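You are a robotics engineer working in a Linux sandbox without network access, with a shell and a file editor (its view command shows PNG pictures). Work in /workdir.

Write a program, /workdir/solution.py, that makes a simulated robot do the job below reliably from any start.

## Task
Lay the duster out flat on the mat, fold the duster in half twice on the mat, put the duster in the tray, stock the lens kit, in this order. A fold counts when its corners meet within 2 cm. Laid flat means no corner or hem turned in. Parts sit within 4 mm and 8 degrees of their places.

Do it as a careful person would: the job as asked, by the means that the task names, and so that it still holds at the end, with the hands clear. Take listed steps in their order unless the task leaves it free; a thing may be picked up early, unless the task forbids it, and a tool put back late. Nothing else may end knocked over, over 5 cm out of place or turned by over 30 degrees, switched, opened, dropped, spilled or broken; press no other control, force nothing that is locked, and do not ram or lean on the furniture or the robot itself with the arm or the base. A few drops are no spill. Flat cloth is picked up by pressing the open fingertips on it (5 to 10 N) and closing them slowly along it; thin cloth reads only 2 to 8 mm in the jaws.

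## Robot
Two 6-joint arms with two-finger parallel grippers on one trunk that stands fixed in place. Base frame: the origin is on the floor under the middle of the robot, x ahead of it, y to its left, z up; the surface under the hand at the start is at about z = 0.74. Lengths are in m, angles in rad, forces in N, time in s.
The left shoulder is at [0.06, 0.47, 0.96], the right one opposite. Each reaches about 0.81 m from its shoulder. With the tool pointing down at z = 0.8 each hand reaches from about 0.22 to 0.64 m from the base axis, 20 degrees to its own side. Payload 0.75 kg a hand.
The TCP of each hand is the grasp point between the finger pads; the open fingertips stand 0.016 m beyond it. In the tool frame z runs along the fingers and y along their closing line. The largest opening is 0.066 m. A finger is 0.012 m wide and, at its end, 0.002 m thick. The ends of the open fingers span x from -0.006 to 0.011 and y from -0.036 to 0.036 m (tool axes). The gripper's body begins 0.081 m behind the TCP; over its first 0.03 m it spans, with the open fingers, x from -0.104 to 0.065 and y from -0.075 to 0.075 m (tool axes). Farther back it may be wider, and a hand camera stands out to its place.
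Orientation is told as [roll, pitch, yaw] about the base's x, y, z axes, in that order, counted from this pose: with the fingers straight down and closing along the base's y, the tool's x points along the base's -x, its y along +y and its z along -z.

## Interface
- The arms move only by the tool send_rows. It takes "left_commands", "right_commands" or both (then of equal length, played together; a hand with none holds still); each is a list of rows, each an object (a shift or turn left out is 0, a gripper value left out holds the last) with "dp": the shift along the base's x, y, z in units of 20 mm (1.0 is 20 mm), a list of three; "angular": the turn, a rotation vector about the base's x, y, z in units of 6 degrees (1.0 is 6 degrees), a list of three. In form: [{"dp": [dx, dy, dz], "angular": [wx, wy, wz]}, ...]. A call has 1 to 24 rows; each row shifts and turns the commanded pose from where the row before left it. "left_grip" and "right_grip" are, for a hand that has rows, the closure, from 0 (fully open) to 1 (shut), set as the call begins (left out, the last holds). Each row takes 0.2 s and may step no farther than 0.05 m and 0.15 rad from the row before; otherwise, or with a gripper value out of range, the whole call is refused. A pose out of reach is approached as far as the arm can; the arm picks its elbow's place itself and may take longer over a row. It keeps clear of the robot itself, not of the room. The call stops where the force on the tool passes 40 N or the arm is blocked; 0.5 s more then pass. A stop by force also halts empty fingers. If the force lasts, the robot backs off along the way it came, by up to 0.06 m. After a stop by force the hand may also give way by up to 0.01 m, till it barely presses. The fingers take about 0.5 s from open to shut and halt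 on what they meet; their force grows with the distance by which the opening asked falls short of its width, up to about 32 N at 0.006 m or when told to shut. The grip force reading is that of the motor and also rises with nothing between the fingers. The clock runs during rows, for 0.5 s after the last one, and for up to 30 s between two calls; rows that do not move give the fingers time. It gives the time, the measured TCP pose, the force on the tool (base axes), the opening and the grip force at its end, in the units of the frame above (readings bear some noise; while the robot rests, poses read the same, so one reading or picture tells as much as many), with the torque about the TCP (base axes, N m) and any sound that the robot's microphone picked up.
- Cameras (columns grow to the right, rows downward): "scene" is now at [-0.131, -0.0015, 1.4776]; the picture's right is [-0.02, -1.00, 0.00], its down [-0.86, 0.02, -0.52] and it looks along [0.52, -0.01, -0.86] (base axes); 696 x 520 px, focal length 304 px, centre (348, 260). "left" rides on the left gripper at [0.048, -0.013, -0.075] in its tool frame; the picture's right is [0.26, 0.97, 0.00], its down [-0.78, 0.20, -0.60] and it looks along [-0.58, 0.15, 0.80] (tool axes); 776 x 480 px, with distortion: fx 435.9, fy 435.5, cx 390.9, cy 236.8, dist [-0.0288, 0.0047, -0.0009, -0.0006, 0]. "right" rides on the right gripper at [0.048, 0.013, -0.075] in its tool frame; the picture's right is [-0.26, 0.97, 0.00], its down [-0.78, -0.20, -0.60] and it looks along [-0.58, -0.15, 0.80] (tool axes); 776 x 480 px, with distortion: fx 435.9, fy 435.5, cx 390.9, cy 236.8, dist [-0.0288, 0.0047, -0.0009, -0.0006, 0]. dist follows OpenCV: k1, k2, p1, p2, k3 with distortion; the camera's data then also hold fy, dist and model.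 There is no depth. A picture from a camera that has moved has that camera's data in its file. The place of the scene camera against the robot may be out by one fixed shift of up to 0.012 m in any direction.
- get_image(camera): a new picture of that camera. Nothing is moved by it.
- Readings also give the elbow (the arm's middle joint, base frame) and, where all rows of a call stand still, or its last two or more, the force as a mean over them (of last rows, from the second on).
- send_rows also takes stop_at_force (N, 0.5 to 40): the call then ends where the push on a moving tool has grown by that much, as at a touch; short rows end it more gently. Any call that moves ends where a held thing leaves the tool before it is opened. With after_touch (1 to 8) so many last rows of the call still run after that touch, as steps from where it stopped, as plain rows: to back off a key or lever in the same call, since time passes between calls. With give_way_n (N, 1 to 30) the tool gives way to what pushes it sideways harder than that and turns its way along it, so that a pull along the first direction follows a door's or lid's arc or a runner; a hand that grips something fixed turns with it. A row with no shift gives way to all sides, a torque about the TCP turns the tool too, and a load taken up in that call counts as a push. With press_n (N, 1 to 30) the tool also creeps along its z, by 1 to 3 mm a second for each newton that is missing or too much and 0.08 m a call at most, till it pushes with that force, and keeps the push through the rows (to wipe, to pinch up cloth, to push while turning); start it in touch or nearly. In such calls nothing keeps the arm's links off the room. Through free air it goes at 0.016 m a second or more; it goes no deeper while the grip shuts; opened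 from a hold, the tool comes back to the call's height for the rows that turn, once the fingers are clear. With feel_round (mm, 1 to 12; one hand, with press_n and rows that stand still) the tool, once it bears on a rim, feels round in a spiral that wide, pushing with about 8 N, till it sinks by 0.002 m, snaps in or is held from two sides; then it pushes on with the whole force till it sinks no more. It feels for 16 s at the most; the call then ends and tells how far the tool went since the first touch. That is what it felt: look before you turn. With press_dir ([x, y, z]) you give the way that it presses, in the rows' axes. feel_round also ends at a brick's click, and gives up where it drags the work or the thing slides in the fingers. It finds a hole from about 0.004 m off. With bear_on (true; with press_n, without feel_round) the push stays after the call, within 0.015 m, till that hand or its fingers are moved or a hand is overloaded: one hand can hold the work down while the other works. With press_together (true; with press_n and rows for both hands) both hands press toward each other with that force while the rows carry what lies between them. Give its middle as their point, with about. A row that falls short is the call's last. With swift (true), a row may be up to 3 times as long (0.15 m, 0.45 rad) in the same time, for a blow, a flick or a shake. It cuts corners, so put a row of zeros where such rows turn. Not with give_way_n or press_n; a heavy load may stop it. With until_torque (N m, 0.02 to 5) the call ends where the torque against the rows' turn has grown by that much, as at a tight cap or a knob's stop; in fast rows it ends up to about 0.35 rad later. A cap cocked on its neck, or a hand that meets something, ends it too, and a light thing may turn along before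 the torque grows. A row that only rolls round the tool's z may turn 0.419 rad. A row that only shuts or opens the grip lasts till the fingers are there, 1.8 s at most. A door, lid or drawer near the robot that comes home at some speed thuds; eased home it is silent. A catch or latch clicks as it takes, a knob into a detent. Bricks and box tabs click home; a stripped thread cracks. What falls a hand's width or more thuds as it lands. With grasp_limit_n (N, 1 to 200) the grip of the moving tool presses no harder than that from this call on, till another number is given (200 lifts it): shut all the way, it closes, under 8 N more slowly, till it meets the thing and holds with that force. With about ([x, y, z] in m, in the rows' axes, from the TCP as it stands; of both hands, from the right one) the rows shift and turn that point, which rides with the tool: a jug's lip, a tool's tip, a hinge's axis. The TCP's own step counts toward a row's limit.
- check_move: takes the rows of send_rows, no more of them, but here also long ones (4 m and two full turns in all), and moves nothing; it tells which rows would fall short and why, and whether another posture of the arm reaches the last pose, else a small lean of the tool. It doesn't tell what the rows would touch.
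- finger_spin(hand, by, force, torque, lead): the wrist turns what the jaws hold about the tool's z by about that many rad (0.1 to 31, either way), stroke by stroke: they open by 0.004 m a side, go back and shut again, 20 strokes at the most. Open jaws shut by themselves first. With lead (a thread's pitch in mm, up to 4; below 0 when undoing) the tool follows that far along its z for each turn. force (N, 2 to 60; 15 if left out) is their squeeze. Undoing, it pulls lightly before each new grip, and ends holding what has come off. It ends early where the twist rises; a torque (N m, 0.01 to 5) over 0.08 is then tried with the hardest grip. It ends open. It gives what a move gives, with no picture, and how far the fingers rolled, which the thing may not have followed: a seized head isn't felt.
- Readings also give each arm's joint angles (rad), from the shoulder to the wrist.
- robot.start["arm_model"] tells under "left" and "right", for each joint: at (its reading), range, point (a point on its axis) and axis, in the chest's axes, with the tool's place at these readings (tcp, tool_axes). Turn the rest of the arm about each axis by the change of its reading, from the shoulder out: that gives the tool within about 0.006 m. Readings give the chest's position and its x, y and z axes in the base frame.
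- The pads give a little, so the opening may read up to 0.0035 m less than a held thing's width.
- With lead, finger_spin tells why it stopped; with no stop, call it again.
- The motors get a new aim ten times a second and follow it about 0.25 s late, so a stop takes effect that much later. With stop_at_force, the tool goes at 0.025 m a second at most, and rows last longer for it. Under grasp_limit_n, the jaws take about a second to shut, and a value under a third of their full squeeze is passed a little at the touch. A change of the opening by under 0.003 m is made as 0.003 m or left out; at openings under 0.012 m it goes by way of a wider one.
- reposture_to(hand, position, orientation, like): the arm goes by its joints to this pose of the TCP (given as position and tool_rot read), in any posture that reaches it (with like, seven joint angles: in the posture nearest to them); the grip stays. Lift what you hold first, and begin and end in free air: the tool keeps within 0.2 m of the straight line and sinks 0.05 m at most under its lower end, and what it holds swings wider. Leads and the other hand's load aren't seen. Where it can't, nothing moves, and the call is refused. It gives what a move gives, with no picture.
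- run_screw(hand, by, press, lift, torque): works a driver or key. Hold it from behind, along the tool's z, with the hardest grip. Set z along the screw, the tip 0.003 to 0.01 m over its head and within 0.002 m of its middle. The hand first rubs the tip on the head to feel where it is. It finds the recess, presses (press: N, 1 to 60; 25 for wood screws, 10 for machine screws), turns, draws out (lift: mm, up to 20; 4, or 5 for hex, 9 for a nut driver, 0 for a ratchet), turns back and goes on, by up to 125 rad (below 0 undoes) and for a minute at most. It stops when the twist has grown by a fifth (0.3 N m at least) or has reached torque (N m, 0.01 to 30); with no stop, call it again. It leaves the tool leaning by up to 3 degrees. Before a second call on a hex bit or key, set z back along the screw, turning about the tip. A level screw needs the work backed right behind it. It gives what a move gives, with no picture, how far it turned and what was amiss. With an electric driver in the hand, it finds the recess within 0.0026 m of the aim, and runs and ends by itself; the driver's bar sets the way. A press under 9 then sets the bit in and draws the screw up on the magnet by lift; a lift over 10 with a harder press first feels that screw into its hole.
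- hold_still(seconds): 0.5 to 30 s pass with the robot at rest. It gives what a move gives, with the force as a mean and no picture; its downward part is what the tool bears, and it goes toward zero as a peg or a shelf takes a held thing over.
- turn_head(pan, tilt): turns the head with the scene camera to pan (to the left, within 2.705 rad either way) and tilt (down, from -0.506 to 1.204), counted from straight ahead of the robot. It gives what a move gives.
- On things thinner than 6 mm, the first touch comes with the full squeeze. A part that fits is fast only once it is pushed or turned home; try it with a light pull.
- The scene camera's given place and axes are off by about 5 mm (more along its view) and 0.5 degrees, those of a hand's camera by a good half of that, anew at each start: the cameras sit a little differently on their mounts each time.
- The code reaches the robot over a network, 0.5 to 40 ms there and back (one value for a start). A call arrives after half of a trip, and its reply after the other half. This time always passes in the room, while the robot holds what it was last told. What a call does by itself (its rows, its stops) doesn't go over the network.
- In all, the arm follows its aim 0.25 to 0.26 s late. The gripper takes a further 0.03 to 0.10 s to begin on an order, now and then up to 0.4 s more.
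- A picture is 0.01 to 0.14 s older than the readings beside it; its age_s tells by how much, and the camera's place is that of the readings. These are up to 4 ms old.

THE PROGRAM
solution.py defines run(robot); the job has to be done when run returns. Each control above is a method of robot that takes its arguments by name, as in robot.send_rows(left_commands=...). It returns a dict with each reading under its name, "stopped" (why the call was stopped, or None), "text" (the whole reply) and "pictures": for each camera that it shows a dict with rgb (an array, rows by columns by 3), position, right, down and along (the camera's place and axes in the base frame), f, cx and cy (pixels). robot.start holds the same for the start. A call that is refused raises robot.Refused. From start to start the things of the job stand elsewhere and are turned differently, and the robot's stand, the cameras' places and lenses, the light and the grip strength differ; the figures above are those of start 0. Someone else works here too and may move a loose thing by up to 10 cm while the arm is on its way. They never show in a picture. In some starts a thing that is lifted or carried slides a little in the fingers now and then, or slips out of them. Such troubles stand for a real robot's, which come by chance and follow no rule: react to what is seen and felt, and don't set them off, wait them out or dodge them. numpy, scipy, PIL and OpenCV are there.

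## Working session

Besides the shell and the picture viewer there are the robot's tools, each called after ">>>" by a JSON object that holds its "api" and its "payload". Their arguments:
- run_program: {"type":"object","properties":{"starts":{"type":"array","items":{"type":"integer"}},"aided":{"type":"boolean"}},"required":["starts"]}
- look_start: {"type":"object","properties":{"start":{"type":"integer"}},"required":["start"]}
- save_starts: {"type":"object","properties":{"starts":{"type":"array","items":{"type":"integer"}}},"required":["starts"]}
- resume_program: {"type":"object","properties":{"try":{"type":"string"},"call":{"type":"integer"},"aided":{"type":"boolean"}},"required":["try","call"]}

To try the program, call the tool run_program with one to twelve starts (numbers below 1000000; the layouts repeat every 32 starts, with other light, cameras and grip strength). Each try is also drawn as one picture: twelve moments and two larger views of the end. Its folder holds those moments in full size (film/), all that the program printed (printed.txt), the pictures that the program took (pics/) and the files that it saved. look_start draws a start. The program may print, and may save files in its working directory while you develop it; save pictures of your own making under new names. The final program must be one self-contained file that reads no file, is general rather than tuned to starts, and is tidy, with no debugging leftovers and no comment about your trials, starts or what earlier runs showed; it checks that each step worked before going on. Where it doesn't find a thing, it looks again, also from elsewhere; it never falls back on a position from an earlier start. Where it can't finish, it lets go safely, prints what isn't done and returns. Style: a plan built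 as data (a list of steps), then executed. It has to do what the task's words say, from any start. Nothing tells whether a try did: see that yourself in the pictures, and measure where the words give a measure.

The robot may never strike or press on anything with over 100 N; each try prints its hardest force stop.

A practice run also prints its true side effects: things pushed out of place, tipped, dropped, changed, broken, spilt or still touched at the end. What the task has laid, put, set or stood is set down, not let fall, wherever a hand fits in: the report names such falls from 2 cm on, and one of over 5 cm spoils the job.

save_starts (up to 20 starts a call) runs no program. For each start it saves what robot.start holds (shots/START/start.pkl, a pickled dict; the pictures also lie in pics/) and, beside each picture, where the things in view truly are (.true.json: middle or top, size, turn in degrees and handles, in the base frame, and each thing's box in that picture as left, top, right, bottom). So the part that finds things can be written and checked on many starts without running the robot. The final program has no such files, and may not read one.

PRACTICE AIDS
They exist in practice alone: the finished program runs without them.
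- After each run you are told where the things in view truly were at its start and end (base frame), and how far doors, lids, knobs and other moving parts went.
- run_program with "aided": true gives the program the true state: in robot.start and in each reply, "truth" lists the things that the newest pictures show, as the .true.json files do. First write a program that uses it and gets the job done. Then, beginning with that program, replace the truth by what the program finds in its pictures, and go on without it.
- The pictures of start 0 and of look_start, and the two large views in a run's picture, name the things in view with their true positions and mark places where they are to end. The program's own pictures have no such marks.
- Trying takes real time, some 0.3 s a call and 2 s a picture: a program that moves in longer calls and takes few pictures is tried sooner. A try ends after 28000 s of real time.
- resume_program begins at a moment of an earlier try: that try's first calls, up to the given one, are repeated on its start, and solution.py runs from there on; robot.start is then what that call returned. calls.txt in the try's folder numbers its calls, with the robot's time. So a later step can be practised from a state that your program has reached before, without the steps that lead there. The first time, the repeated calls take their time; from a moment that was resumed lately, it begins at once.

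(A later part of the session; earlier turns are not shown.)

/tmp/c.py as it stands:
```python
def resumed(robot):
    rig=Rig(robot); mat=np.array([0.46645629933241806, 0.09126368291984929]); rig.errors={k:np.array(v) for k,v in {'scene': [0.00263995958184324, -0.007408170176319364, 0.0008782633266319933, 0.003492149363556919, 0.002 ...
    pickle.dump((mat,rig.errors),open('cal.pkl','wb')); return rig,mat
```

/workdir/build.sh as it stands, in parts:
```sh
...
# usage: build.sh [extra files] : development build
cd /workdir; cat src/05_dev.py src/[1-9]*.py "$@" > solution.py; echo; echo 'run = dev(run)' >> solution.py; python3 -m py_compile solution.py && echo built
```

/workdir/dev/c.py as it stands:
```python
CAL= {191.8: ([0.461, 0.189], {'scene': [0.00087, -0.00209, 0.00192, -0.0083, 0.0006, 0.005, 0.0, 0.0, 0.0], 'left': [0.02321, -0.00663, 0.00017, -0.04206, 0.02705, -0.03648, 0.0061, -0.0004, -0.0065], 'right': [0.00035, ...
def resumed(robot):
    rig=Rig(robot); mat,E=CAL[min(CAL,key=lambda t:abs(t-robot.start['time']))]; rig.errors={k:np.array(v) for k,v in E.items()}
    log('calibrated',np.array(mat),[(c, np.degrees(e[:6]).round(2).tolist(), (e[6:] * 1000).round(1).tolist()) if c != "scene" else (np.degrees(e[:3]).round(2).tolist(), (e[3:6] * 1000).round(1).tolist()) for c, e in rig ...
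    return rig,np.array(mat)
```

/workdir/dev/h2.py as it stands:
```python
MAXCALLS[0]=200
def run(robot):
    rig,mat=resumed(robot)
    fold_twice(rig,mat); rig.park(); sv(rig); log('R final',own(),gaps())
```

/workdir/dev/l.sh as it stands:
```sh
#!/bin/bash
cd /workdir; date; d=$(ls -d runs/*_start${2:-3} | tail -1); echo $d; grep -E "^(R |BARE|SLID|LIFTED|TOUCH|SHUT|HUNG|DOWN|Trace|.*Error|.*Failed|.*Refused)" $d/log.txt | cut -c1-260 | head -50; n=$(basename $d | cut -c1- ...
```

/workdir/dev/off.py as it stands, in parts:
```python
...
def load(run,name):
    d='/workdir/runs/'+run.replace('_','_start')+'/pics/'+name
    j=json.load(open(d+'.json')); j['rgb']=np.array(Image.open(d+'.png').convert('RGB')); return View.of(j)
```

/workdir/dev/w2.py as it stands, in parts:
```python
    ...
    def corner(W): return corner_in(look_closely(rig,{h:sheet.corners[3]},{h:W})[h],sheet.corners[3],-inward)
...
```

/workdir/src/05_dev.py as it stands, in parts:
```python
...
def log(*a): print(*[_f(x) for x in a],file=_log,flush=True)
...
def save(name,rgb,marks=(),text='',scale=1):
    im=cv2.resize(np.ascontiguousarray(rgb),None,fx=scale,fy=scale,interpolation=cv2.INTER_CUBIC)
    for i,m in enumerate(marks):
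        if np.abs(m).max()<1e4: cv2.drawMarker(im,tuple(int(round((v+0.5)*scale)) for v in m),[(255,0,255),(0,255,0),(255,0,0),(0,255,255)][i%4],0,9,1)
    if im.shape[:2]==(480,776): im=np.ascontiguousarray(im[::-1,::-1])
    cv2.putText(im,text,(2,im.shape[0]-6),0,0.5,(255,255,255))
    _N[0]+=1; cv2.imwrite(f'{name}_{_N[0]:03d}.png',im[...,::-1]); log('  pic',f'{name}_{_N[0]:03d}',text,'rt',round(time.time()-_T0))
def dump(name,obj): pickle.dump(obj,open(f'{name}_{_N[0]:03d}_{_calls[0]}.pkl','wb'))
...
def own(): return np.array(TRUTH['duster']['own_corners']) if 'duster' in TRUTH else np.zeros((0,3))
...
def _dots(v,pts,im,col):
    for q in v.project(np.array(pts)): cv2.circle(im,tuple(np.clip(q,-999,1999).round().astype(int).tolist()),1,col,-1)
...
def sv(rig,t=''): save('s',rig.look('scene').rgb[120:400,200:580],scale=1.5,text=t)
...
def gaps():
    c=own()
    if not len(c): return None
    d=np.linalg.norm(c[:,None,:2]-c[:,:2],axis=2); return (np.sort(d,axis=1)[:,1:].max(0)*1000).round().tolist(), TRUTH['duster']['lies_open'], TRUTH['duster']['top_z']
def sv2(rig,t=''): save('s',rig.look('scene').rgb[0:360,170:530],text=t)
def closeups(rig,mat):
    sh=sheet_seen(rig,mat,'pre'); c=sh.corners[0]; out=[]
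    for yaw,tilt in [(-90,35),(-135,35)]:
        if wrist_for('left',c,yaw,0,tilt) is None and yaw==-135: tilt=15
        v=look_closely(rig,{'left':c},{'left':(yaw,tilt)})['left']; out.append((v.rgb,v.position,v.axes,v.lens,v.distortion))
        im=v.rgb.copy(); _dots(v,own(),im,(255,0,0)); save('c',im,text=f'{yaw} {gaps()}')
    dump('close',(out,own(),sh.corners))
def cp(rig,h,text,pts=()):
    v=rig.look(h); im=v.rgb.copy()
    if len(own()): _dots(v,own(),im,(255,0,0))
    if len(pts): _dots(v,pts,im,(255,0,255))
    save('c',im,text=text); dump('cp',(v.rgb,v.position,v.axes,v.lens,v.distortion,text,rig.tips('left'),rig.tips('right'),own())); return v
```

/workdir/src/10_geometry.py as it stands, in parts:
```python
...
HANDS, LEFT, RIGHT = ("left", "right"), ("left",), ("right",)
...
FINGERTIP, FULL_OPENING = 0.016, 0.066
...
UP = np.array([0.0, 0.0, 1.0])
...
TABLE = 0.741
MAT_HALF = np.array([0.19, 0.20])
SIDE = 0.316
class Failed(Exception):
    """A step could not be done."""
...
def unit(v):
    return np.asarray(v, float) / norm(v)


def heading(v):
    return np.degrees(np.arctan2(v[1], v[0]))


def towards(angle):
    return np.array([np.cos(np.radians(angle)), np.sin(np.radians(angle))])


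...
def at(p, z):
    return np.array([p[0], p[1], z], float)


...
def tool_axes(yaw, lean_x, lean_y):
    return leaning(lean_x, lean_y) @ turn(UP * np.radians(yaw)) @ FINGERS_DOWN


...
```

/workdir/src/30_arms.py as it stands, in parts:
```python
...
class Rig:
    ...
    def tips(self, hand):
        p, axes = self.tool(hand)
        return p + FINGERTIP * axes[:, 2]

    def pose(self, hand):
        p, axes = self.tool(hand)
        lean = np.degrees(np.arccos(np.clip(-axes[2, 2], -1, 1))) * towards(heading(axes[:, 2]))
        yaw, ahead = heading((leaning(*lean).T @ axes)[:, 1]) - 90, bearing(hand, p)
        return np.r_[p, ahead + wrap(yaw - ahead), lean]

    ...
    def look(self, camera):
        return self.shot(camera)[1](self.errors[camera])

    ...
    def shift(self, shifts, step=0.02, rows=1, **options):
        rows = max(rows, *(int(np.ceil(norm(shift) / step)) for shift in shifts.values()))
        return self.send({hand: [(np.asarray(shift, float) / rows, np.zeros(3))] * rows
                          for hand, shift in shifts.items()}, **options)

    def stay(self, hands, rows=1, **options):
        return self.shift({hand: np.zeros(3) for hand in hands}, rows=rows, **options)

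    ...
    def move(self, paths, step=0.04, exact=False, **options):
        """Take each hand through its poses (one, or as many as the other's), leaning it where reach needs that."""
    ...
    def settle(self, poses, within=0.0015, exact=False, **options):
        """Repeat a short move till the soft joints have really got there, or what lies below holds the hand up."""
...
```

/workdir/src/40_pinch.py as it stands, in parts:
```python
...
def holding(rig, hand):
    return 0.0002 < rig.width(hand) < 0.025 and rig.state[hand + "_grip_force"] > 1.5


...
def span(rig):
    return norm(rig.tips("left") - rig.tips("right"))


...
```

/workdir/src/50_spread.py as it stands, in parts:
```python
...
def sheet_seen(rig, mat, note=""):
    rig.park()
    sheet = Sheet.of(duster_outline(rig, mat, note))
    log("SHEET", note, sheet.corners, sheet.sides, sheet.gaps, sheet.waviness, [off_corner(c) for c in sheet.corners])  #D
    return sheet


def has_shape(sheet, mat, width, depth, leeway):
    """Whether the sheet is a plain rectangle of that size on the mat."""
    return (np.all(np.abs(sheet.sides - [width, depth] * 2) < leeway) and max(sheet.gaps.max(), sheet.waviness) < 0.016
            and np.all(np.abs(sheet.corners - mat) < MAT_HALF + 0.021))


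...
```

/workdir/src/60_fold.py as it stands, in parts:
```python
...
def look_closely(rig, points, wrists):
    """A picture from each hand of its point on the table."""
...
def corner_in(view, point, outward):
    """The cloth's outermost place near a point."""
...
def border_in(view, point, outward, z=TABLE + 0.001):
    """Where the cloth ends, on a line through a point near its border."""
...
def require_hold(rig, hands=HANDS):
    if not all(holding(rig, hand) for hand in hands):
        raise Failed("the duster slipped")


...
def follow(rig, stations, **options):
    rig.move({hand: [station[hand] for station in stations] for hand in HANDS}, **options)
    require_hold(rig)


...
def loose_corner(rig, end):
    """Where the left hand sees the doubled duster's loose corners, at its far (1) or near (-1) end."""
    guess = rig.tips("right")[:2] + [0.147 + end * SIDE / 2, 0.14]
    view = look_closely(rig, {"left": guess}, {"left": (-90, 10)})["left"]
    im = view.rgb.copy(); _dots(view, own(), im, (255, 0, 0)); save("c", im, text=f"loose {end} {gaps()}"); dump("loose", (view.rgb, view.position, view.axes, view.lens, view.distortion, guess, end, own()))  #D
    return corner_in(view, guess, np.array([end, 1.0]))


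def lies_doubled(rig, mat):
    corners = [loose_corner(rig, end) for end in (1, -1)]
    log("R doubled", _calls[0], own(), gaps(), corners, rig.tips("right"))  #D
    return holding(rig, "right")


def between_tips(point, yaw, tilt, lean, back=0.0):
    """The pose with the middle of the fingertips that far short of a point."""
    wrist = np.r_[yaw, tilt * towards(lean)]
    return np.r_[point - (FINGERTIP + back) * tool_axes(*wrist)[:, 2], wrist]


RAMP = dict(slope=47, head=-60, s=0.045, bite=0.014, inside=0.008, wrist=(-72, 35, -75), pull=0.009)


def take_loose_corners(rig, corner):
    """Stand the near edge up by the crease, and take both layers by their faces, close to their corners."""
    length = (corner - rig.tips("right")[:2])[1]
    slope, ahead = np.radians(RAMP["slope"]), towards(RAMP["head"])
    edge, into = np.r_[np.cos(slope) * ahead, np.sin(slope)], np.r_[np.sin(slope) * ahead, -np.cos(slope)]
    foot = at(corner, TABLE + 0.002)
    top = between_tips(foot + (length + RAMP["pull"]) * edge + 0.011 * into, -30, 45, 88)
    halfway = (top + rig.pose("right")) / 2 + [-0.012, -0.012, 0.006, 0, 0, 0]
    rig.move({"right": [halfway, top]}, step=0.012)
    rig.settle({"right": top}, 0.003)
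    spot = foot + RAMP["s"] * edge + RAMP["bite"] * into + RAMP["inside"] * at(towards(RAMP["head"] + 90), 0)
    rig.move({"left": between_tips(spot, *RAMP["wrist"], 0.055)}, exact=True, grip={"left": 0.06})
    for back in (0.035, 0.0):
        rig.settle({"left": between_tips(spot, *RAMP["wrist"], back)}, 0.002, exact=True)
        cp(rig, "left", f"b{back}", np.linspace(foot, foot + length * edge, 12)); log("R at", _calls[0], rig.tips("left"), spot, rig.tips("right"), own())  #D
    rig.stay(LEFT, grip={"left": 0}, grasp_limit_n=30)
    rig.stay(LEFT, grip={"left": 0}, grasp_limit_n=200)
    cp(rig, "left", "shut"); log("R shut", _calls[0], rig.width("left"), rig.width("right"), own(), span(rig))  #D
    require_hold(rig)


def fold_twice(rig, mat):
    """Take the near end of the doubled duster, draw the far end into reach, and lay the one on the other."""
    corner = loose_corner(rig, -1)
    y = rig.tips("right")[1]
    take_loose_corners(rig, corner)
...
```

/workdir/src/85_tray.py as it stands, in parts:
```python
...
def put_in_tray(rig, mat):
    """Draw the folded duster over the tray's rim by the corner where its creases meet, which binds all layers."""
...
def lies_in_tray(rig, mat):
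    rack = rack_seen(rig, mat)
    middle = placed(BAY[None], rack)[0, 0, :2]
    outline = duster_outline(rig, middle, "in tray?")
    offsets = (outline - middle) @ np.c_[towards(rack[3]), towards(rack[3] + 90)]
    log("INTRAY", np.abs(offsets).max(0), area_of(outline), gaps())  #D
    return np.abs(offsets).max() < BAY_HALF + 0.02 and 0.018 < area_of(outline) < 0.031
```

View /workdir/pics/a.png

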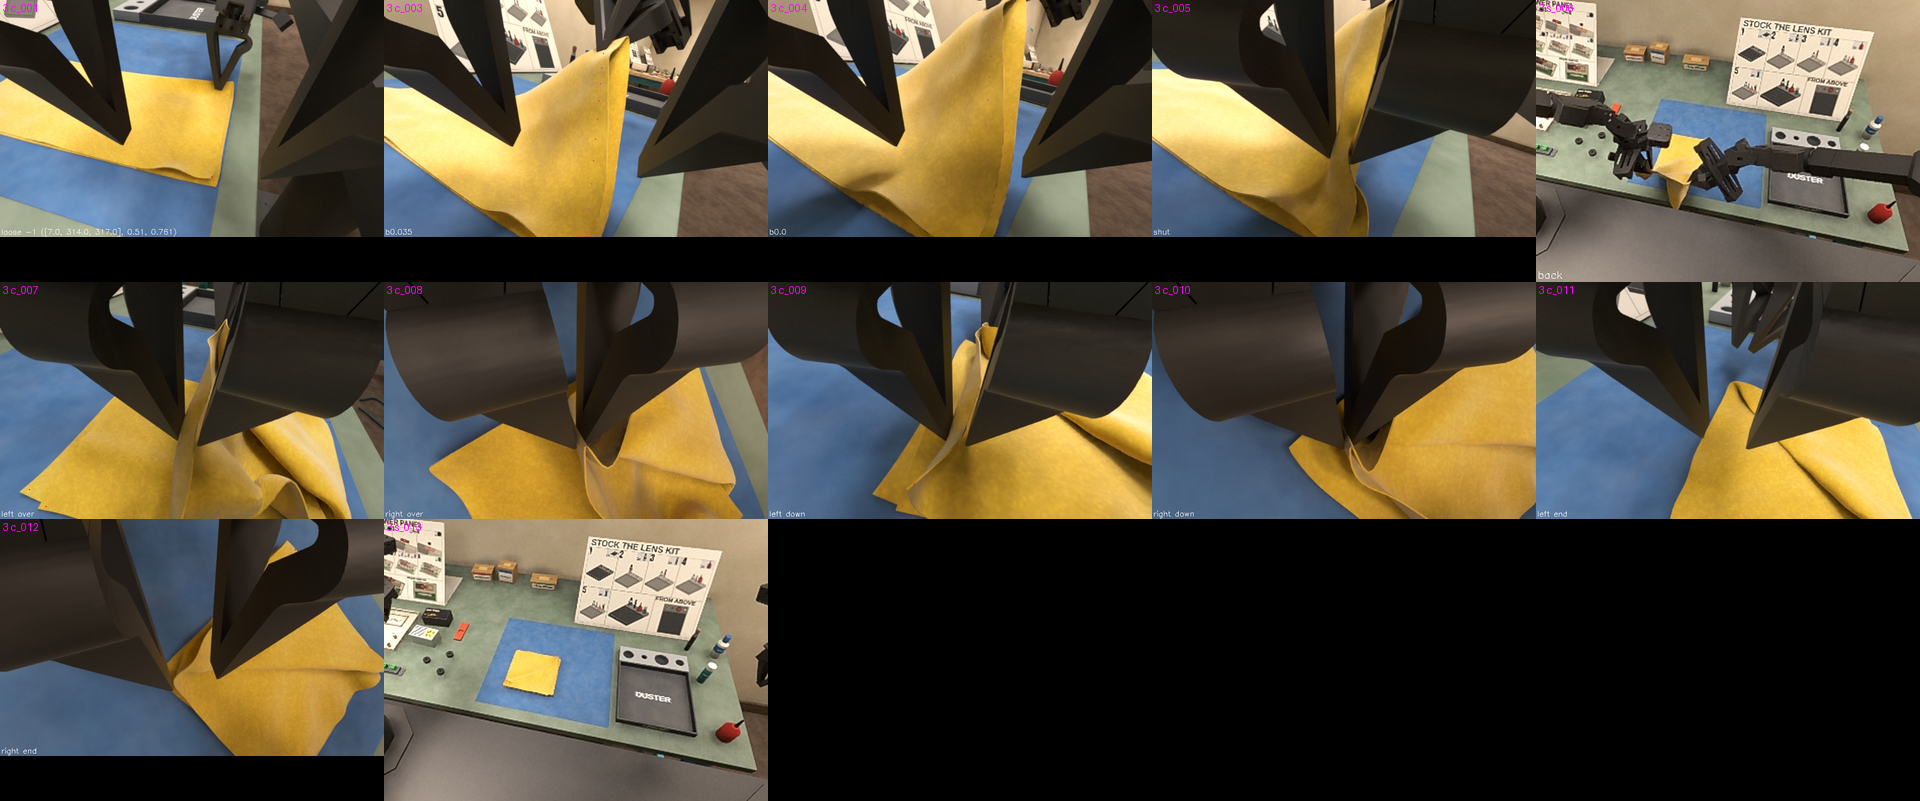

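```bash
cd /workdir; python3 dev/m.py 117_3 2 776 c 3 7; grep -A3 "R at 13" runs/117_start3/log.txt; grep -B4 -A6 "R shut" runs/117_start3/log.txt | cut -c1-250; grep -B4 "R shut" runs/115_start3/log.txt | cut -c1-250
```

```text
(1552, 960)
R at 13 [0.305, 0.2, 0.766] [0.305, 0.2, 0.766] [0.334, 0.135, 0.844] [[0.593, 0.231, 0.743], [0.59, 0.229, 0.744], [0.282, 0.226, 0.746], [0.276, 0.222, 0.741]]
  > 14 237.3 l [0.303, 0.208, 0.779] [-72, 9, -34] F[-1.4, 1.1, 2.0] w0.0089/32.3  
  > 15 238.1 l [0.303, 0.208, 0.779] [-72, 9, -34] F[-1.6, 0.5, 0.5] w0.0089/33.3  
  pic c_005 shut rt 153
R at 13 [0.305, 0.2, 0.766] [0.305, 0.2, 0.766] [0.334, 0.135, 0.844] [[0.593, 0.231, 0.743], [0.59, 0.229, 0.744], [0.282, 0.226, 0.746], [0.276, 0.222, 0.741]]
  > 14 237.3 l [0.303, 0.208, 0.779] [-72, 9, -34] F[-1.4, 1.1, 2.0] w0.0089/32.3  
  > 15 238.1 l [0.303, 0.208, 0.779] [-72, 9, -34] F[-1.6, 0.5, 0.5] w0.0089/33.3  
  pic c_005 shut rt 153
R shut 16 0.0089 0.0022 [[0.593, 0.231, 0.743], [0.59, 0.229, 0.744], [0.285, 0.23, 0.751], [0.279, 0.219, 0.747]] 0.1054
  > 17 240.6 l [0.241, 0.195, 0.894] [-86, 4, -22] F[2.6, -4.8, -1.3] w0.0083/33.4 r [0.242, 0.08, 0.887] [-30, 2, 41] F[2.9, 6.8, -1.4] w0.0022/5.4  
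  pic s_006 back rt 167
R back 18 [[0.49, 0.22, 0.743], [0.474, 0.224, 0.742], [0.233, 0.232, 0.879], [0.214, 0.121, 0.735]] [[0.242, 0.189, 0.879], [0.242, 0.091, 0.875]]
  > 19 243.7 l [0.395, 0.196, 0.817] [-90, -1, -15] F[-2.4, -1.2, -0.5] w0.0084/33.1 r [0.393, 0.078, 0.818] [-105, 11, 39] F[-2.0, -0.9, 0.6] w0.0022/5.4  
  pic c_007 left over rt 178
  pic c_008 right over rt 179
R at 6 [0.303, 0.093, 0.759] [-0.9, 0.9, 2.0]
  > 7 238.9 l [0.301, 0.101, 0.772] [-78, 9, -34] F[-1.6, 2.2, 2.0] w0.0018/33.3  
  > 8 239.7 l [0.301, 0.101, 0.772] [-78, 10, -34] F[-0.7, 1.4, 1.7] w0.0018/33.4  
  pic c_003 shut rt 29
R shut 9 0.0018 0.0022 [[0.603, 0.097, 0.743], [0.583, 0.117, 0.743], [0.28, 0.124, 0.753], [0.289, 0.114, 0.744]] 0.1104
```

View /workdir/pics/a.png

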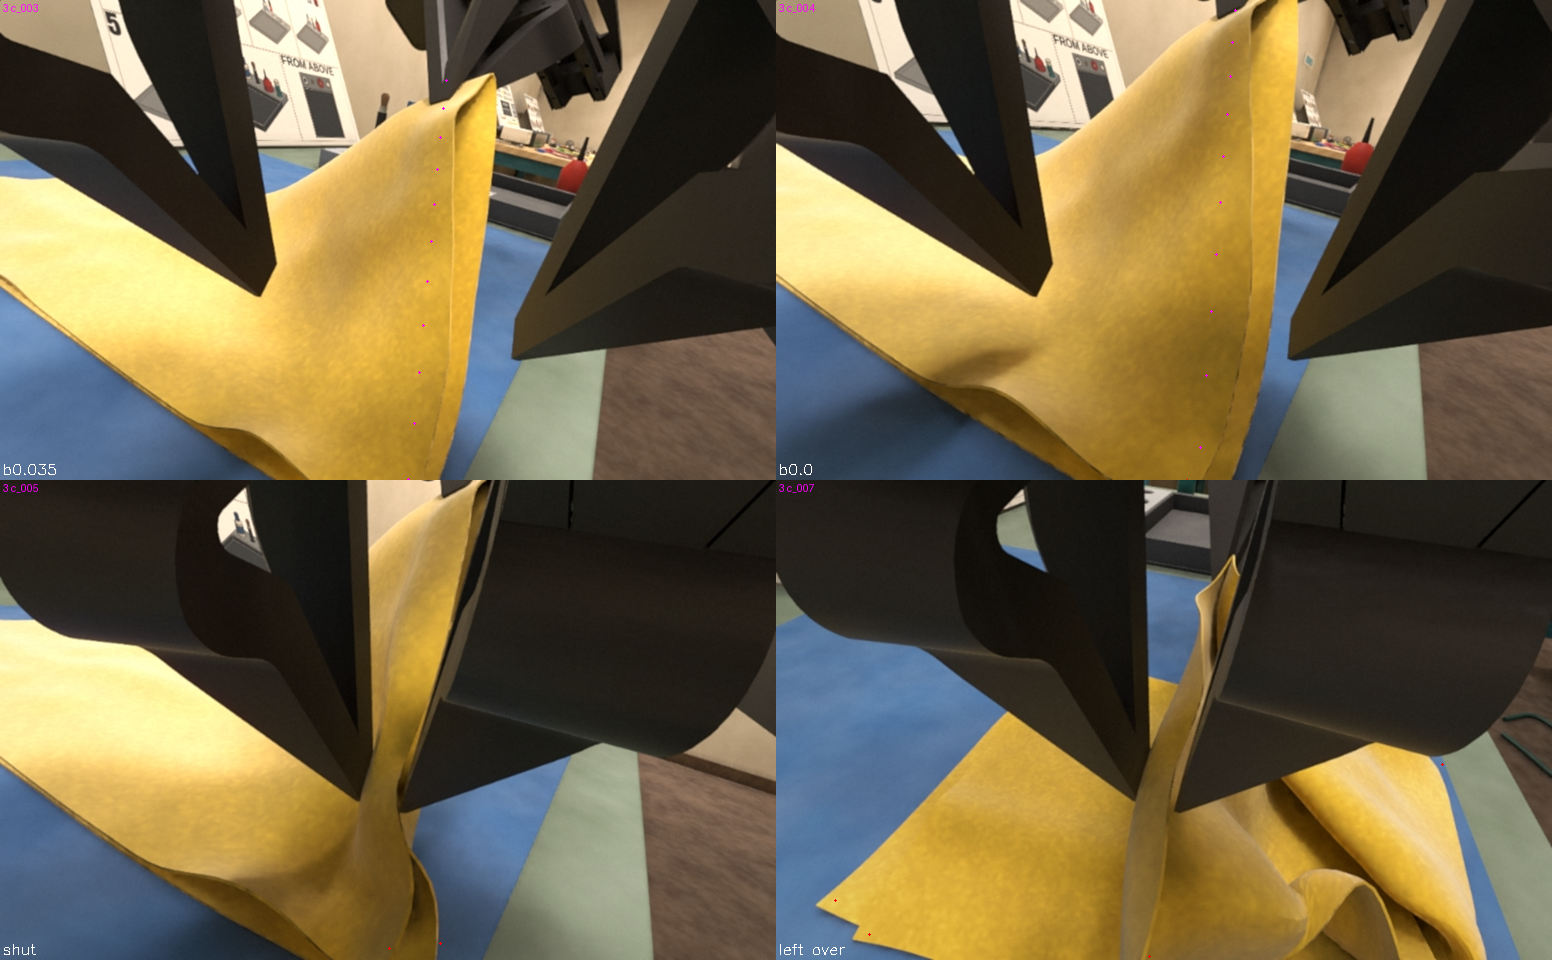

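```bash
cd /workdir; sed -i 's/^RAMP = .*/RAMP = dict(slope=42, head=-48, s=0.052, bite=0.022, inside=0.002, wrist=(-66, 35, -74), pull=0.010)/' src/60_fold.py; ./build.sh /tmp/c.py dev/h2.py; python3 -c "
import pickle;s=pickle.load(open('shots/3/start.pkl','rb'));m=s['arm_model']['left'];print([(j['range']) for j in m['joints']] if 'joints' in m else m)"
```

```text
built
{'at': [1.09327, 0.53302, 0.0, 0.87685, 0.00087, 1.75615, 1.08786], 'range': [[-3.05433, 3.05433], [-1.81514, 1.22173], [0.0, 0.0], [0.03491, 3.10669], [-3.05433, 3.05433], [-1.8326, 2.19911], [-3.05433, 3.05433]], 'point': [[0.06, 0.47, -0.048], [0.06, 0.47, 0.0], [0.06, 0.47, 0.0], [0.1536, 0.289, 0.2281], [0.2443, 0.1137, 0.2602], [0.2897, 0.026, 0.2762], [0.2884, 0.0283, 0.1715]], 'axis': [[0.0, 0.0, -1.0], [0.8882, 0.4595, 0.0], [0.0, 0.0, 0.0], [0.8882, 0.4595, 0.0], [-0.4536, 0.8767, -0.1602], [0.8882, 0.4594, -0.0009], [0.012, -0.0213, 0.9997]], 'slides': [False, False, False, False, False, False, False], 'tcp': [0.2874, 0.0303, 0.0765], 'tool_axes': [[-0.9999, 0.0047, 0.0113], [0.005, 0.9998, 0.0212], [-0.0112, 0.0213, -0.9997]]}
```

>>> {"api": "resume_program", "payload": {"try": "116_start3", "call": 170, "aided": true}}

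```text
start 3: the program ran to its end; ended at 260 s after 35 calls; force stops 0; side effects: none; picture: runs/118_start3/film.png
truly, at the start (base frame, m): duster middle [0.411, 0.043, 0.76], its own corners [[0.383, 0.104, 0.741], [0.418, 0.064, 0.759], [0.461, -0.078, 0.742], [0.361, 0.016, 0.746]], 20% lying open; mat top [0.463, 0.089, 0.741], turned -90.0 degrees; tray top [0.403, -0.236, 0.744], turned -90.0 degrees; lens spray bottle middle [0.622, -0.447, 0.788], turned 27.0 degrees; lens brush middle [0.629, -0.357, 0.79], turned -71.0 degrees; air blower middle [0.317, -0.422, 0.79], turned -60.0 degrees; swab tube middle [0.501, -0.386, 0.78], turned 1.0 degrees; tray middle [0.435, -0.236, 0.752], turned -90.0 degrees
truly, at the end (base frame, m): duster middle [0.402, 0.154, 0.744], its own corners [[0.466, 0.233, 0.741], [0.464, 0.23, 0.742], [0.479, 0.227, 0.741], [0.475, 0.233, 0.749]], 26% lying open; mat top [0.463, 0.089, 0.741], turned -90.0 degrees; tray top [0.403, -0.236, 0.744], turned -90.0 degrees; lens spray bottle middle [0.622, -0.447, 0.788], turned 27.0 degrees; lens brush middle [0.629, -0.357, 0.79], turned -71.0 degrees; air blower middle [0.317, -0.422, 0.79], turned -60.0 degrees; swab tube middle [0.501, -0.386, 0.78], turned 1.0 degrees; thumb nut middle [0.348, 0.434, 0.747], turned -90.0 degrees; screw terminal middle [0.323, 0.584, 0.756], turned -90.0 degrees; thumb nut middle [0.383, 0.499, 0.747], turned -90.0 degrees; thumb nut middle [0.423, 0.434, 0.747], turned -90.0 degrees; screw terminal middle [0.323, 0.616, 0.756], turned -90.0 degrees; supply module middle [0.473, 0.544, 0.761], turned -95.0 degrees; tray middle [0.435, -0.236, 0.752], turned -90.0 degrees; clamp bar middle [0.538, 0.439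, 0.744], turned 0.0 degrees; backup battery middle [0.573, 0.544, 0.761], turned -86.0 degrees
```

```bash
cd /workdir; sed -i 's/ 5 384 / ${3:-4} ${4:-480} /' dev/l.sh; dev/l.sh c,s; grep -E "SHORT" $(ls -d runs/*_start3 | tail -1)/log.txt | cut -c1-400
```

```text
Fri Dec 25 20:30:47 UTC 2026
runs/118_start3
R at 11 [0.308, 0.212, 0.789] [0.314, 0.194, 0.761] [0.357, 0.141, 0.834] [[0.593, 0.231, 0.743], [0.59, 0.23, 0.744], [0.284, 0.225, 0.746], [0.277, 0.221, 0.743]]
R at 13 [0.315, 0.193, 0.762] [0.314, 0.194, 0.761] [0.357, 0.141, 0.833] [[0.593, 0.231, 0.743], [0.59, 0.23, 0.744], [0.284, 0.225, 0.746], [0.277, 0.221, 0.743]]
R shut 16 0.002 0.0022 [[0.593, 0.231, 0.743], [0.59, 0.23, 0.744], [0.287, 0.228, 0.748], [0.281, 0.215, 0.747]] 0.0984
R back 18 [[0.465, 0.235, 0.742], [0.462, 0.234, 0.743], [0.238, 0.23, 0.883], [0.218, 0.225, 0.88]] [[0.242, 0.182, 0.879], [0.243, 0.091, 0.878]]
R over 21 [[0.465, 0.235, 0.743], [0.462, 0.233, 0.744], [0.412, 0.229, 0.805], [0.383, 0.232, 0.806]] [[0.396, 0.185, 0.801], [0.396, 0.089, 0.804]]
R down 27 [[0.465, 0.235, 0.744], [0.463, 0.233, 0.744], [0.47, 0.229, 0.759], [0.457, 0.234, 0.766]] [[0.449, 0.189, 0.753], [0.447, 0.092, 0.752]]
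R end 32 [[0.466, 0.233, 0.741], [0.464, 0.23, 0.742], [0.479, 0.227, 0.741], [0.475, 0.233, 0.749]] [[7.0, 14.0, 15.0], 0.26, 0.759]
R final [[0.466, 0.233, 0.741], [0.464, 0.23, 0.742], [0.479, 0.227, 0.741], [0.475, 0.233, 0.749]] [[7.0, 14.0, 15.0], 0.26, 0.759]
(1920, 1002)
```

View /workdir/pics/a.png

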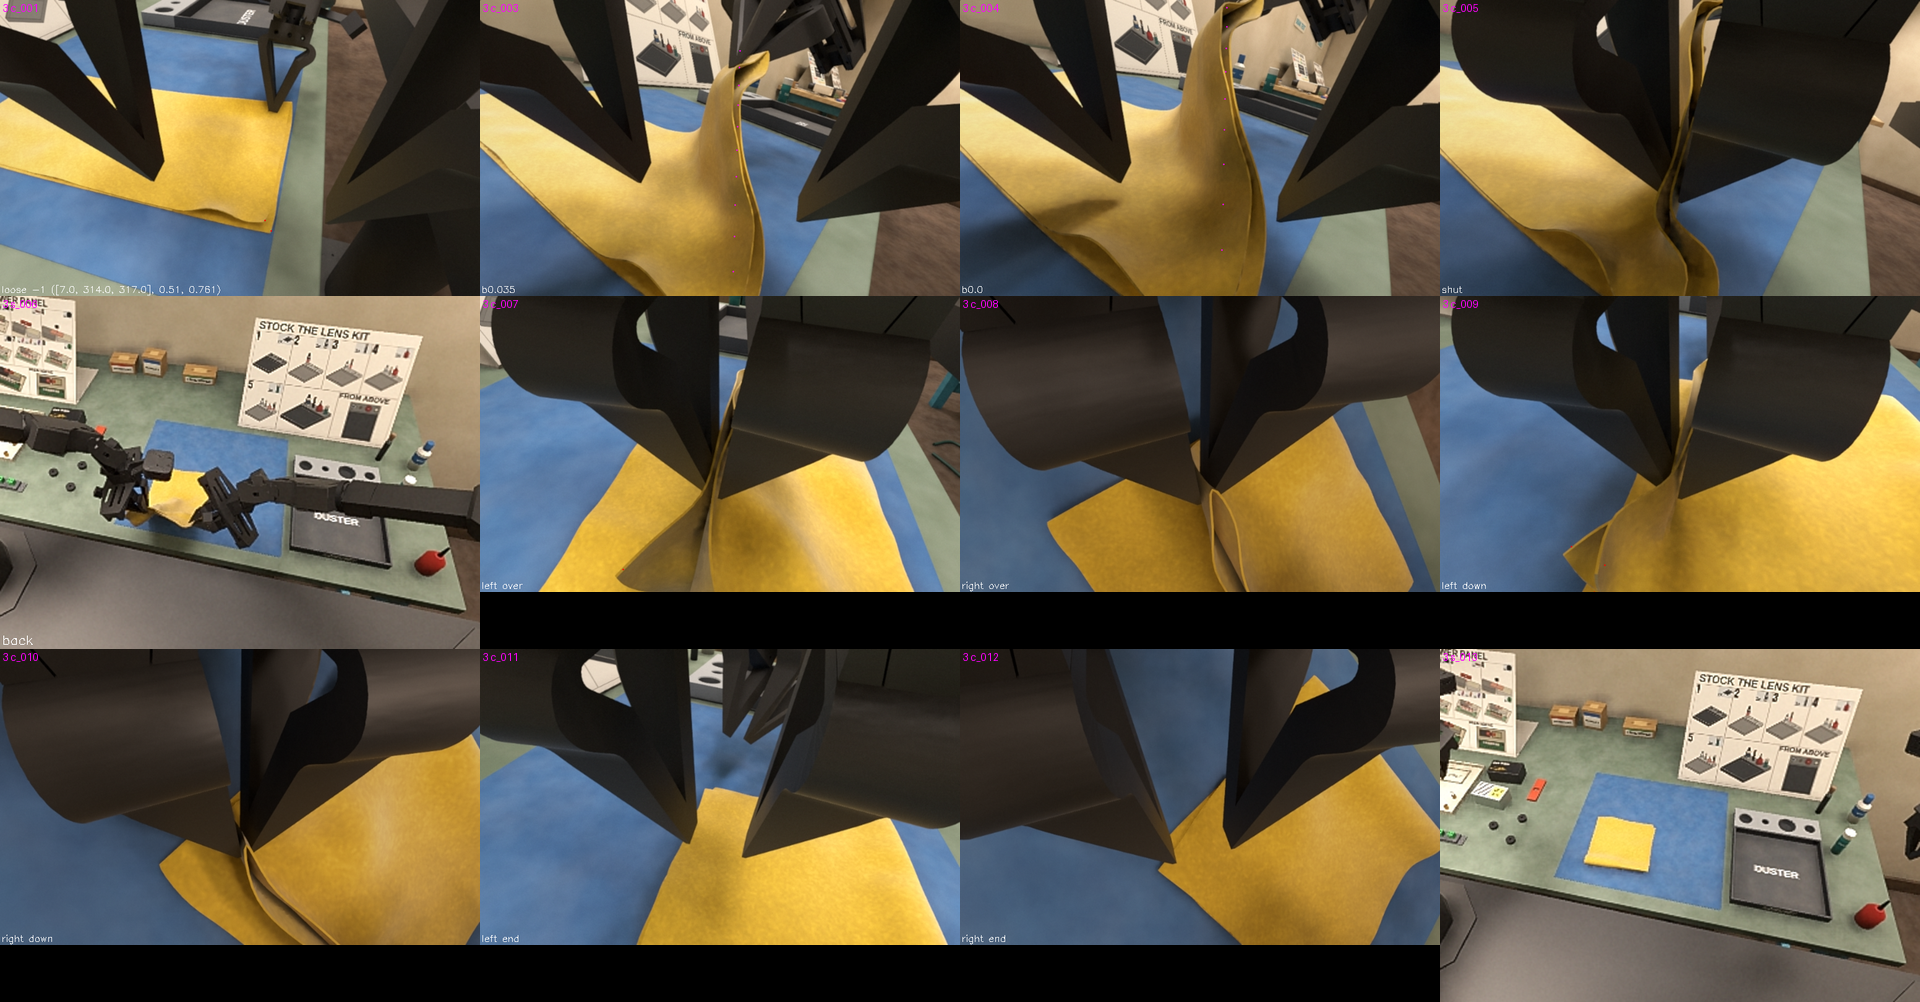

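```bash
cd /workdir; for d in runs/101_*; do echo $d; grep -E "^(TAKEN|INTRAY|DONE (fold the duster again|put))" $d/log.txt | cut -c1-200; done; cat dev/t1.py | head -40
```

```text
runs/101_start32
DONE fold the duster again 369.8 301 [[13.0, 13.0, 16.0], 0.27, 0.764]
TAKEN [[20.0, 26.0, 29.0], 0.25, 0.77]
INTRAY [0.114, 0.098] 0.027 [[24.0, 28.0, 33.0], 0.26, 0.787]
DONE put the duster in the tray 443.0 355 [[24.0, 28.0, 33.0], 0.26, 0.787]
runs/101_start33
DONE fold the duster again 382.1 305 [[51.0, 56.0, 77.0], 0.26, 0.788]
TAKEN [[43.0, 53.0, 72.0], 0.24, 0.777]
INTRAY [0.12, 0.094] 0.0287 [[13.0, 50.0, 54.0], 0.24, 0.798]
DONE put the duster in the tray 425.0 331 [[13.0, 50.0, 54.0], 0.24, 0.798]
runs/101_start34
DONE fold the duster again 661.9 506 [[21.0, 32.0, 36.0], 0.26, 0.781]
TAKEN [[21.0, 34.0, 35.0], 0.25, 0.776]
INTRAY [0.111, 0.109] 0.029 [[16.0, 34.0, 34.0], 0.26, 0.777]
DONE put the duster in the tray 705.4 532 [[16.0, 34.0, 34.0], 0.26, 0.777]
runs/101_start36
DONE fold the duster again 757.8 591 [[35.0, 46.0, 51.0], 0.27, 0.781]
runs/101_start40
runs/101_start41
runs/101_start46
DONE fold the duster again 471.4 375 [[31.0, 31.0, 34.0], 0.27, 0.769]
TAKEN [[28.0, 30.0, 30.0], 0.23, 0.776]
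INTRAY [0.115, 0.096] 0.0282 [[29.0, 30.0, 32.0], 0.25, 0.789]
DONE put the duster in the tray 509.1 401 [[29.0, 30.0, 32.0], 0.25, 0.789]
runs/101_start49
runs/101_start50
runs/101_start51
DONE fold the duster again 385.5 292 [[8.0, 37.0, 40.0], 0.27, 0.772]
TAKEN [[8.0, 35.0, 35.0], 0.24, 0.779]
INTRAY [0.102, 0.105] 0.0305 [[36.0, 37.0, 57.0], 0.27, 0.778]
DONE put the duster in the tray 428.5 318 [[36.0, 37.0, 57.0], 0.27, 0.778]
runs/101_start53
DONE fold the duster again 456.2 364 [[13.0, 24.0, 29.0], 0.27, 0.762]
TAKEN [[13.0, 23.0, 24.0], 0.25, 0.768]
INTRAY [0.105, 0.092] 0.0291 [[10.0, 15.0, 16.0], 0.27, 0.775]
DONE put the duster in the tray 493.9 390 [[10.0, 15.0, 16.0], 0.27, 0.775]
runs/101_start62
DONE fold the duster again 578.2 442 [[31.0, 31.0, 32.0], 0.26, 0.775]
TAKEN [[31.0, 34.0, 35.0], 0.23, 0.77]
INTRAY [0.121, 0.11] 0.0288 [[31.0, 34.0, 37.0], 0.25, 0.782]
DONE put the duster in the tray 623.4 468 [[31.0, 34.0, 37.0], 0.25, 0.782]
def sv(rig,t=''): save('s',rig.look('scene').rgb[150:400,260:580],scale=2,text=t)
def trial(rig,name,spot,yaw,tilt,opening,mode,lift=0.03,h='left',lean=None,back=True):
    H=[h]; pose=tips_at(np.array(spot),TABLE+0.009,yaw,tilt,lean); P=PRESS
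    rig.move({h:[pose+np.r_[z*UP,0,0,0] for z in (0.09,0.04,0.012)]},grip={h:opening}); rig.settle({h:pose},0.002); press_level(rig,H)
    hp(rig,h,name); log('TRIAL',name,'at',rig.tips(h),rig.force(h)); t=rig.state['time']
    if mode=='F': rig.stay(H,grip={h:0.012},**P); rig.shift({h:0.001*UP},rows=3,grip={h:0})
    if mode=='G': rig.stay(H,grip={h:0},grasp_limit_n=30,**P)
    if mode=='H': rig.shift({h:np.array([0.001,0,0])},rows=6,grip={h:0},**P)
    w=(rig.width(h),rig.state[h+'_grip_force'],rig.state['time']-t)
    rig.shift({h:lift*UP}); rig.stay(H); hp(rig,h,name); sv(rig,name); log('TRIAL',name,mode,w,rig.width(h),rig.state[h+'_grip_force'],own())
    if back: rig.shift({h:(0.004-lift)*UP}); rig.stay(H,grip={h:0.04}); rig.rise(H,0.84)
```

```bash
cd /workdir; python3 - <<'E'
s=open('src/60_fold.py').read()
i=s.index('def lies_doubled')
s=s[:i]+'''def lies_doubled(rig, mat):
    """Whether the outermost loose corners lie where those of one exact half would."""
    far, near = (loose_corner(rig, end) for end in (1, -1))
    log("R doubled", _calls[0], own(), gaps(), far, near, rig.tips("right"), rig.width("right"), (norm(far - near) - SIDE) * 1000, (np.array([far[1], near[1]]) - rig.tips("right")[1]) * 1000)  #D
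    return holding(rig, "right")


def between_tips(point, yaw, tilt, lean, back=0.0):
    """The pose with the middle of the fingertips that far short of a point."""
    wrist = np.r_[yaw, tilt * towards(lean)]
    return np.r_[point - (FINGERTIP + back) * tool_axes(*wrist)[:, 2], wrist]


def take_loose_corners(rig, corner):
    """Stand the near edge up by the crease, and take both layers by their faces, close to their corners."""
    foot, length = at(corner, TABLE + 0.002), corner[1] - rig.tips("right")[1]
    slope, ahead, wrist = np.radians(42), towards(-48), (-66, 35, -74)
    edge, into = np.r_[np.cos(slope) * ahead, np.sin(slope)], np.r_[np.sin(slope) * ahead, -np.cos(slope)]
    for pull, along, bite in [(0.011, 0.052, 0.022), (0.016, 0.062, 0.025), (0.021, 0.07, 0.028)]:
        top = between_tips(foot + (length + pull) * edge + 0.011 * into, -30, 45, 88)
        rig.move({"right": [(top + rig.pose("right")) / 2 + [-0.012, -0.012, 0.006, 0, 0, 0], top]}, step=0.012)
        rig.settle({"right": top}, 0.003)
        require_hold(rig, RIGHT)
        spot = foot + along * edge + bite * into
        rig.move({"left": between_tips(spot, *wrist, 0.06)}, exact=True, grip={"left": 0.06})
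        for back in (0.035, 0.0):
            rig.settle({"left": between_tips(spot, *wrist, back)}, 0.002, exact=True)
        cp(rig, "left", "at", np.linspace(foot, foot + length * edge, 12)); log("R at", _calls[0], rig.tips("left"), spot, rig.tips("right"), own())  #D
        for squeeze in (30, 200):
            rig.stay(LEFT, grip={"left": 0}, grasp_limit_n=squeeze)
        cp(rig, "left", f"shut {rig.width('left')}"); log("R shut", _calls[0], rig.width("left"), rig.width("right"), own(), span(rig))  #D
        if 0.0013 < rig.width("left") < 0.0045:
            return
        rig.stay(LEFT, grip={"left": 0.06})
        rig.move({"left": between_tips(spot, *wrist, 0.06)}, exact=True)
    raise Failed("the duster's corners were not caught")


def edge_poses(right, along, width, height, wrists):
    """Poses that hold an edge level from the right hand's place on; wrists are those for an edge that runs along y."""
    places = {"left": right + width * towards(along), "right": np.array(right)}
    return {hand: between_tips(at(places[hand], TABLE + height), yaw + along - 90, tilt, lean + along - 90)
            for hand, (yaw, tilt, lean) in zip(HANDS, wrists)}


def fold_twice(rig, mat):
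    """Take the near end of the doubled duster, draw the far end into reach, and lay the one on the other."""
    y = rig.tips("right")[1]
    take_loose_corners(rig, loose_corner(rig, -1))
    width, crease = span(rig), np.array([max(0.465, mat[0] - MAT_HALF[0] + 0.165), y - 0.012])
    drawn = [(-85, 22, -80), (-30, 42, 88)]
    follow(rig, [edge_poses([0.33, y], 90, width, 0.11, drawn), edge_poses([crease[0] - 0.225, y], 90, width, 0.14, drawn)],
           step=0.02, exact=True)
    sv(rig, "back"); log("R back", _calls[0], own(), [rig.tips(h) for h in HANDS])  #D
    stations = [edge_poses([crease[0] - 0.155, y], 90, width, 0.125, [(-88, 20, -85), (-70, 42, 80)])]
    for short in (0.075, 0.06):
        stations.append(edge_poses(crease + [-short, 0.012], 90, width, short, [(-90, 15, -90), (-105, 42, 75)]))
        follow(rig, stations, step=0.02, exact=True)
        rig.stay(HANDS)
        view, stations = rig.look("right"), []
        for _ in range(2):
            crease = corner_in(view, crease, np.array([1.0, -1.0]))
    hem = border_in(rig.look("left"), crease + [0, width + 0.02], towards(0), TABLE + 0.002)
    for h in HANDS: cp(rig, h, f"{h} over", [at(crease, TABLE), at(hem, TABLE)])  #D
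    log("R over", _calls[0], own(), [rig.tips(h) for h in HANDS], crease, hem)  #D
    ahead = towards(heading(hem - crease) - 90)
    right, left = crease - 0.019 * ahead + 0.013 * unit(hem - crease), hem - 0.03 * ahead
    along, laid = heading(left - right), [(-90, 15, -95), (-122, 45, 68)]
    stations = [edge_poses(right - back * ahead, along, width, height, laid) for back, height in [(0.015, 0.03), (0, 0.012)]]
    follow(rig, stations, step=0.01, exact=True)
    rig.settle(stations[-1], 0.002, exact=True)
    for h in HANDS: cp(rig, h, f"{h} down")  #D
    log("R down", _calls[0], own(), [rig.tips(h) for h in HANDS], right, left, [rig.width(h) for h in HANDS])  #D
    rig.stay(HANDS, grip=dict.fromkeys(HANDS, 0.02))
    rig.shift(dict.fromkeys(HANDS, np.array([0.008, 0, 0.025])), step=0.008)
    rig.shift(dict.fromkeys(HANDS, 0.05 * UP))
    log("R end", _calls[0], own(), gaps())  #D


def lies_quartered(rig, mat):
    sheet = sheet_seen(rig, mat, "quartered?")
    log("R quartered", sheet.sides, sheet.gaps, sheet.waviness, gaps()); closeups(rig, sheet)  #D
    return has_shape(sheet, mat, SIDE / 2, SIDE / 2, 0.022)
'''
open('src/60_fold.py','w').write(s)
s=open('src/05_dev.py').read()
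i=s.index('def closeups'); j=s.index('def cp(')
s=s[:i]+'''def closeups(rig,sh):
    c=sh.corners[0]; out=[]
    for yaw,tilt in [(-90,10),(-125,25)]:
        v=look_closely(rig,{'left':c-[0.01,0.01]},{'left':(yaw,tilt)})['left']; out.append((v.rgb,v.position,v.axes,v.lens,v.distortion))
        im=v.rgb.copy(); _dots(v,own(),im,(255,0,0)); save('c',im,text=f'{yaw} {gaps()}')
    dump('close',(out,own(),sh.corners))
'''+s[j:]
open('src/05_dev.py','w').write(s)
E
cat > dev/h2.py <<'E'
MAXCALLS[0]=200
def run(robot):
    rig,mat=resumed(robot)
    fold_twice(rig,mat); log('R q',lies_quartered(rig,mat)); sv(rig); put_in_tray(rig,mat); log('R tray',lies_in_tray(rig,mat)); sv(rig); log('R final',own(),gaps())
E
./build.sh /tmp/c.py dev/h2.py
```

```text
built
```

>>> {"api": "resume_program", "payload": {"try": "116_start3", "call": 170, "aided": true}}

```text
start 3: the program ran to its end; ended at 319 s after 75 calls; force stops 0; side effects: none; picture: runs/119_start3/film.png
truly, at the start (base frame, m): duster middle [0.411, 0.043, 0.76], its own corners [[0.383, 0.104, 0.741], [0.418, 0.064, 0.759], [0.461, -0.078, 0.742], [0.361, 0.016, 0.746]], 20% lying open; mat top [0.463, 0.089, 0.741], turned -90.0 degrees; tray top [0.403, -0.236, 0.744], turned -90.0 degrees; lens spray bottle middle [0.622, -0.447, 0.788], turned 27.0 degrees; lens brush middle [0.629, -0.357, 0.79], turned -71.0 degrees; air blower middle [0.317, -0.422, 0.79], turned -60.0 degrees; swab tube middle [0.501, -0.386, 0.78], turned 1.0 degrees; tray middle [0.435, -0.236, 0.752], turned -90.0 degrees
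truly, at the end (base frame, m): duster middle [0.413, -0.244, 0.75], its own corners [[0.322, -0.186, 0.745], [0.337, -0.171, 0.745], [0.334, -0.173, 0.746], [0.332, -0.203, 0.754]], 25% lying open; mat top [0.463, 0.089, 0.741], turned -90.0 degrees; tray top [0.403, -0.236, 0.744], turned -90.0 degrees; lens spray bottle middle [0.622, -0.447, 0.788], turned 27.0 degrees; lens brush middle [0.629, -0.357, 0.79], turned -71.0 degrees; air blower middle [0.317, -0.422, 0.79], turned -60.0 degrees; swab tube middle [0.501, -0.386, 0.78], turned 1.0 degrees; thumb nut middle [0.348, 0.434, 0.747], turned -90.0 degrees; screw terminal middle [0.323, 0.584, 0.756], turned -90.0 degrees; thumb nut middle [0.383, 0.499, 0.747], turned -90.0 degrees; screw terminal middle [0.323, 0.616, 0.756], turned -90.0 degrees; thumb nut middle [0.423, 0.434, 0.747], turned -90.0 degrees; supply module middle [0.473, 0.544, 0.761], turned -95.0 degrees; clamp bar middle [0.538, 0.439, 0.744], turned 0.0 degrees; backup battery middle [0.573, 0.544, 0.761], turned -86.0 degrees
```

```bash
cd /workdir; dev/l.sh c,s,p,h 3 5 384; grep -E "SHORT|TAKEN|INTRAY" $(ls -d runs/*_start3 | tail -1)/log.txt | cut -c1-400
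```

```text
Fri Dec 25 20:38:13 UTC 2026
runs/119_start3
R at 12 [0.313, 0.193, 0.762] [0.313, 0.192, 0.761] [0.36, 0.141, 0.837] [[0.593, 0.231, 0.743], [0.59, 0.23, 0.744], [0.284, 0.226, 0.75], [0.277, 0.222, 0.748]]
R shut 15 0.0018 0.0022 [[0.592, 0.232, 0.742], [0.589, 0.23, 0.743], [0.289, 0.229, 0.753], [0.28, 0.217, 0.75]] 0.1023
R back 17 [[0.465, 0.236, 0.742], [0.464, 0.234, 0.743], [0.247, 0.232, 0.89], [0.226, 0.232, 0.888]] [[0.24, 0.185, 0.878], [0.242, 0.092, 0.878]]
R over 26 [[0.463, 0.236, 0.743], [0.463, 0.233, 0.743], [0.42, 0.242, 0.814], [0.397, 0.241, 0.815]] [[0.412, 0.198, 0.8], [0.412, 0.098, 0.8]] [0.471, 0.084] [0.469, 0.207]
R down 33 [[0.464, 0.236, 0.742], [0.465, 0.233, 0.742], [0.45, 0.24, 0.767], [0.437, 0.243, 0.768]] [[0.441, 0.199, 0.752], [0.451, 0.099, 0.752]] [0.452, 0.097] [0.439, 0.206] [0.0018, 0.0022]
R end 36 [[0.464, 0.235, 0.741], [0.478, 0.221, 0.742], [0.478, 0.233, 0.744], [0.461, 0.237, 0.749]] [[12.0, 20.0, 23.0], 0.25, 0.769]
R quartered [0.162, 0.158, 0.146, 0.16] [0.008, 0.009, 0.002, 0.006] 0.0084 [[12.0, 20.0, 23.0], 0.25, 0.769]
R q True
TOUCH ['right', [-1.0, -0.9], [-0.4, 0.4, -0.4], [-2.6, -5.6, 8.6]]
SHUT 65 right 0.0025 5.2 [0.348, 0.1, 0.751] 0.9 [[0.46, 0.234, 0.742], [0.475, 0.221, 0.742], [0.474, 0.228, 0.743], [0.449, 0.23, 0.749]]
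R tray True
R final [[0.322, -0.186, 0.745], [0.337, -0.171, 0.745], [0.334, -0.173, 0.746], [0.332, -0.203, 0.754]] [[20.0, 30.0, 32.0], 0.25, 0.773]
(1920, 1731)
TAKEN [[12.0, 25.0, 28.0], 0.24, 0.772]
INTRAY [0.11, 0.11] 0.0291 [[20.0, 30.0, 32.0], 0.25, 0.773]
```

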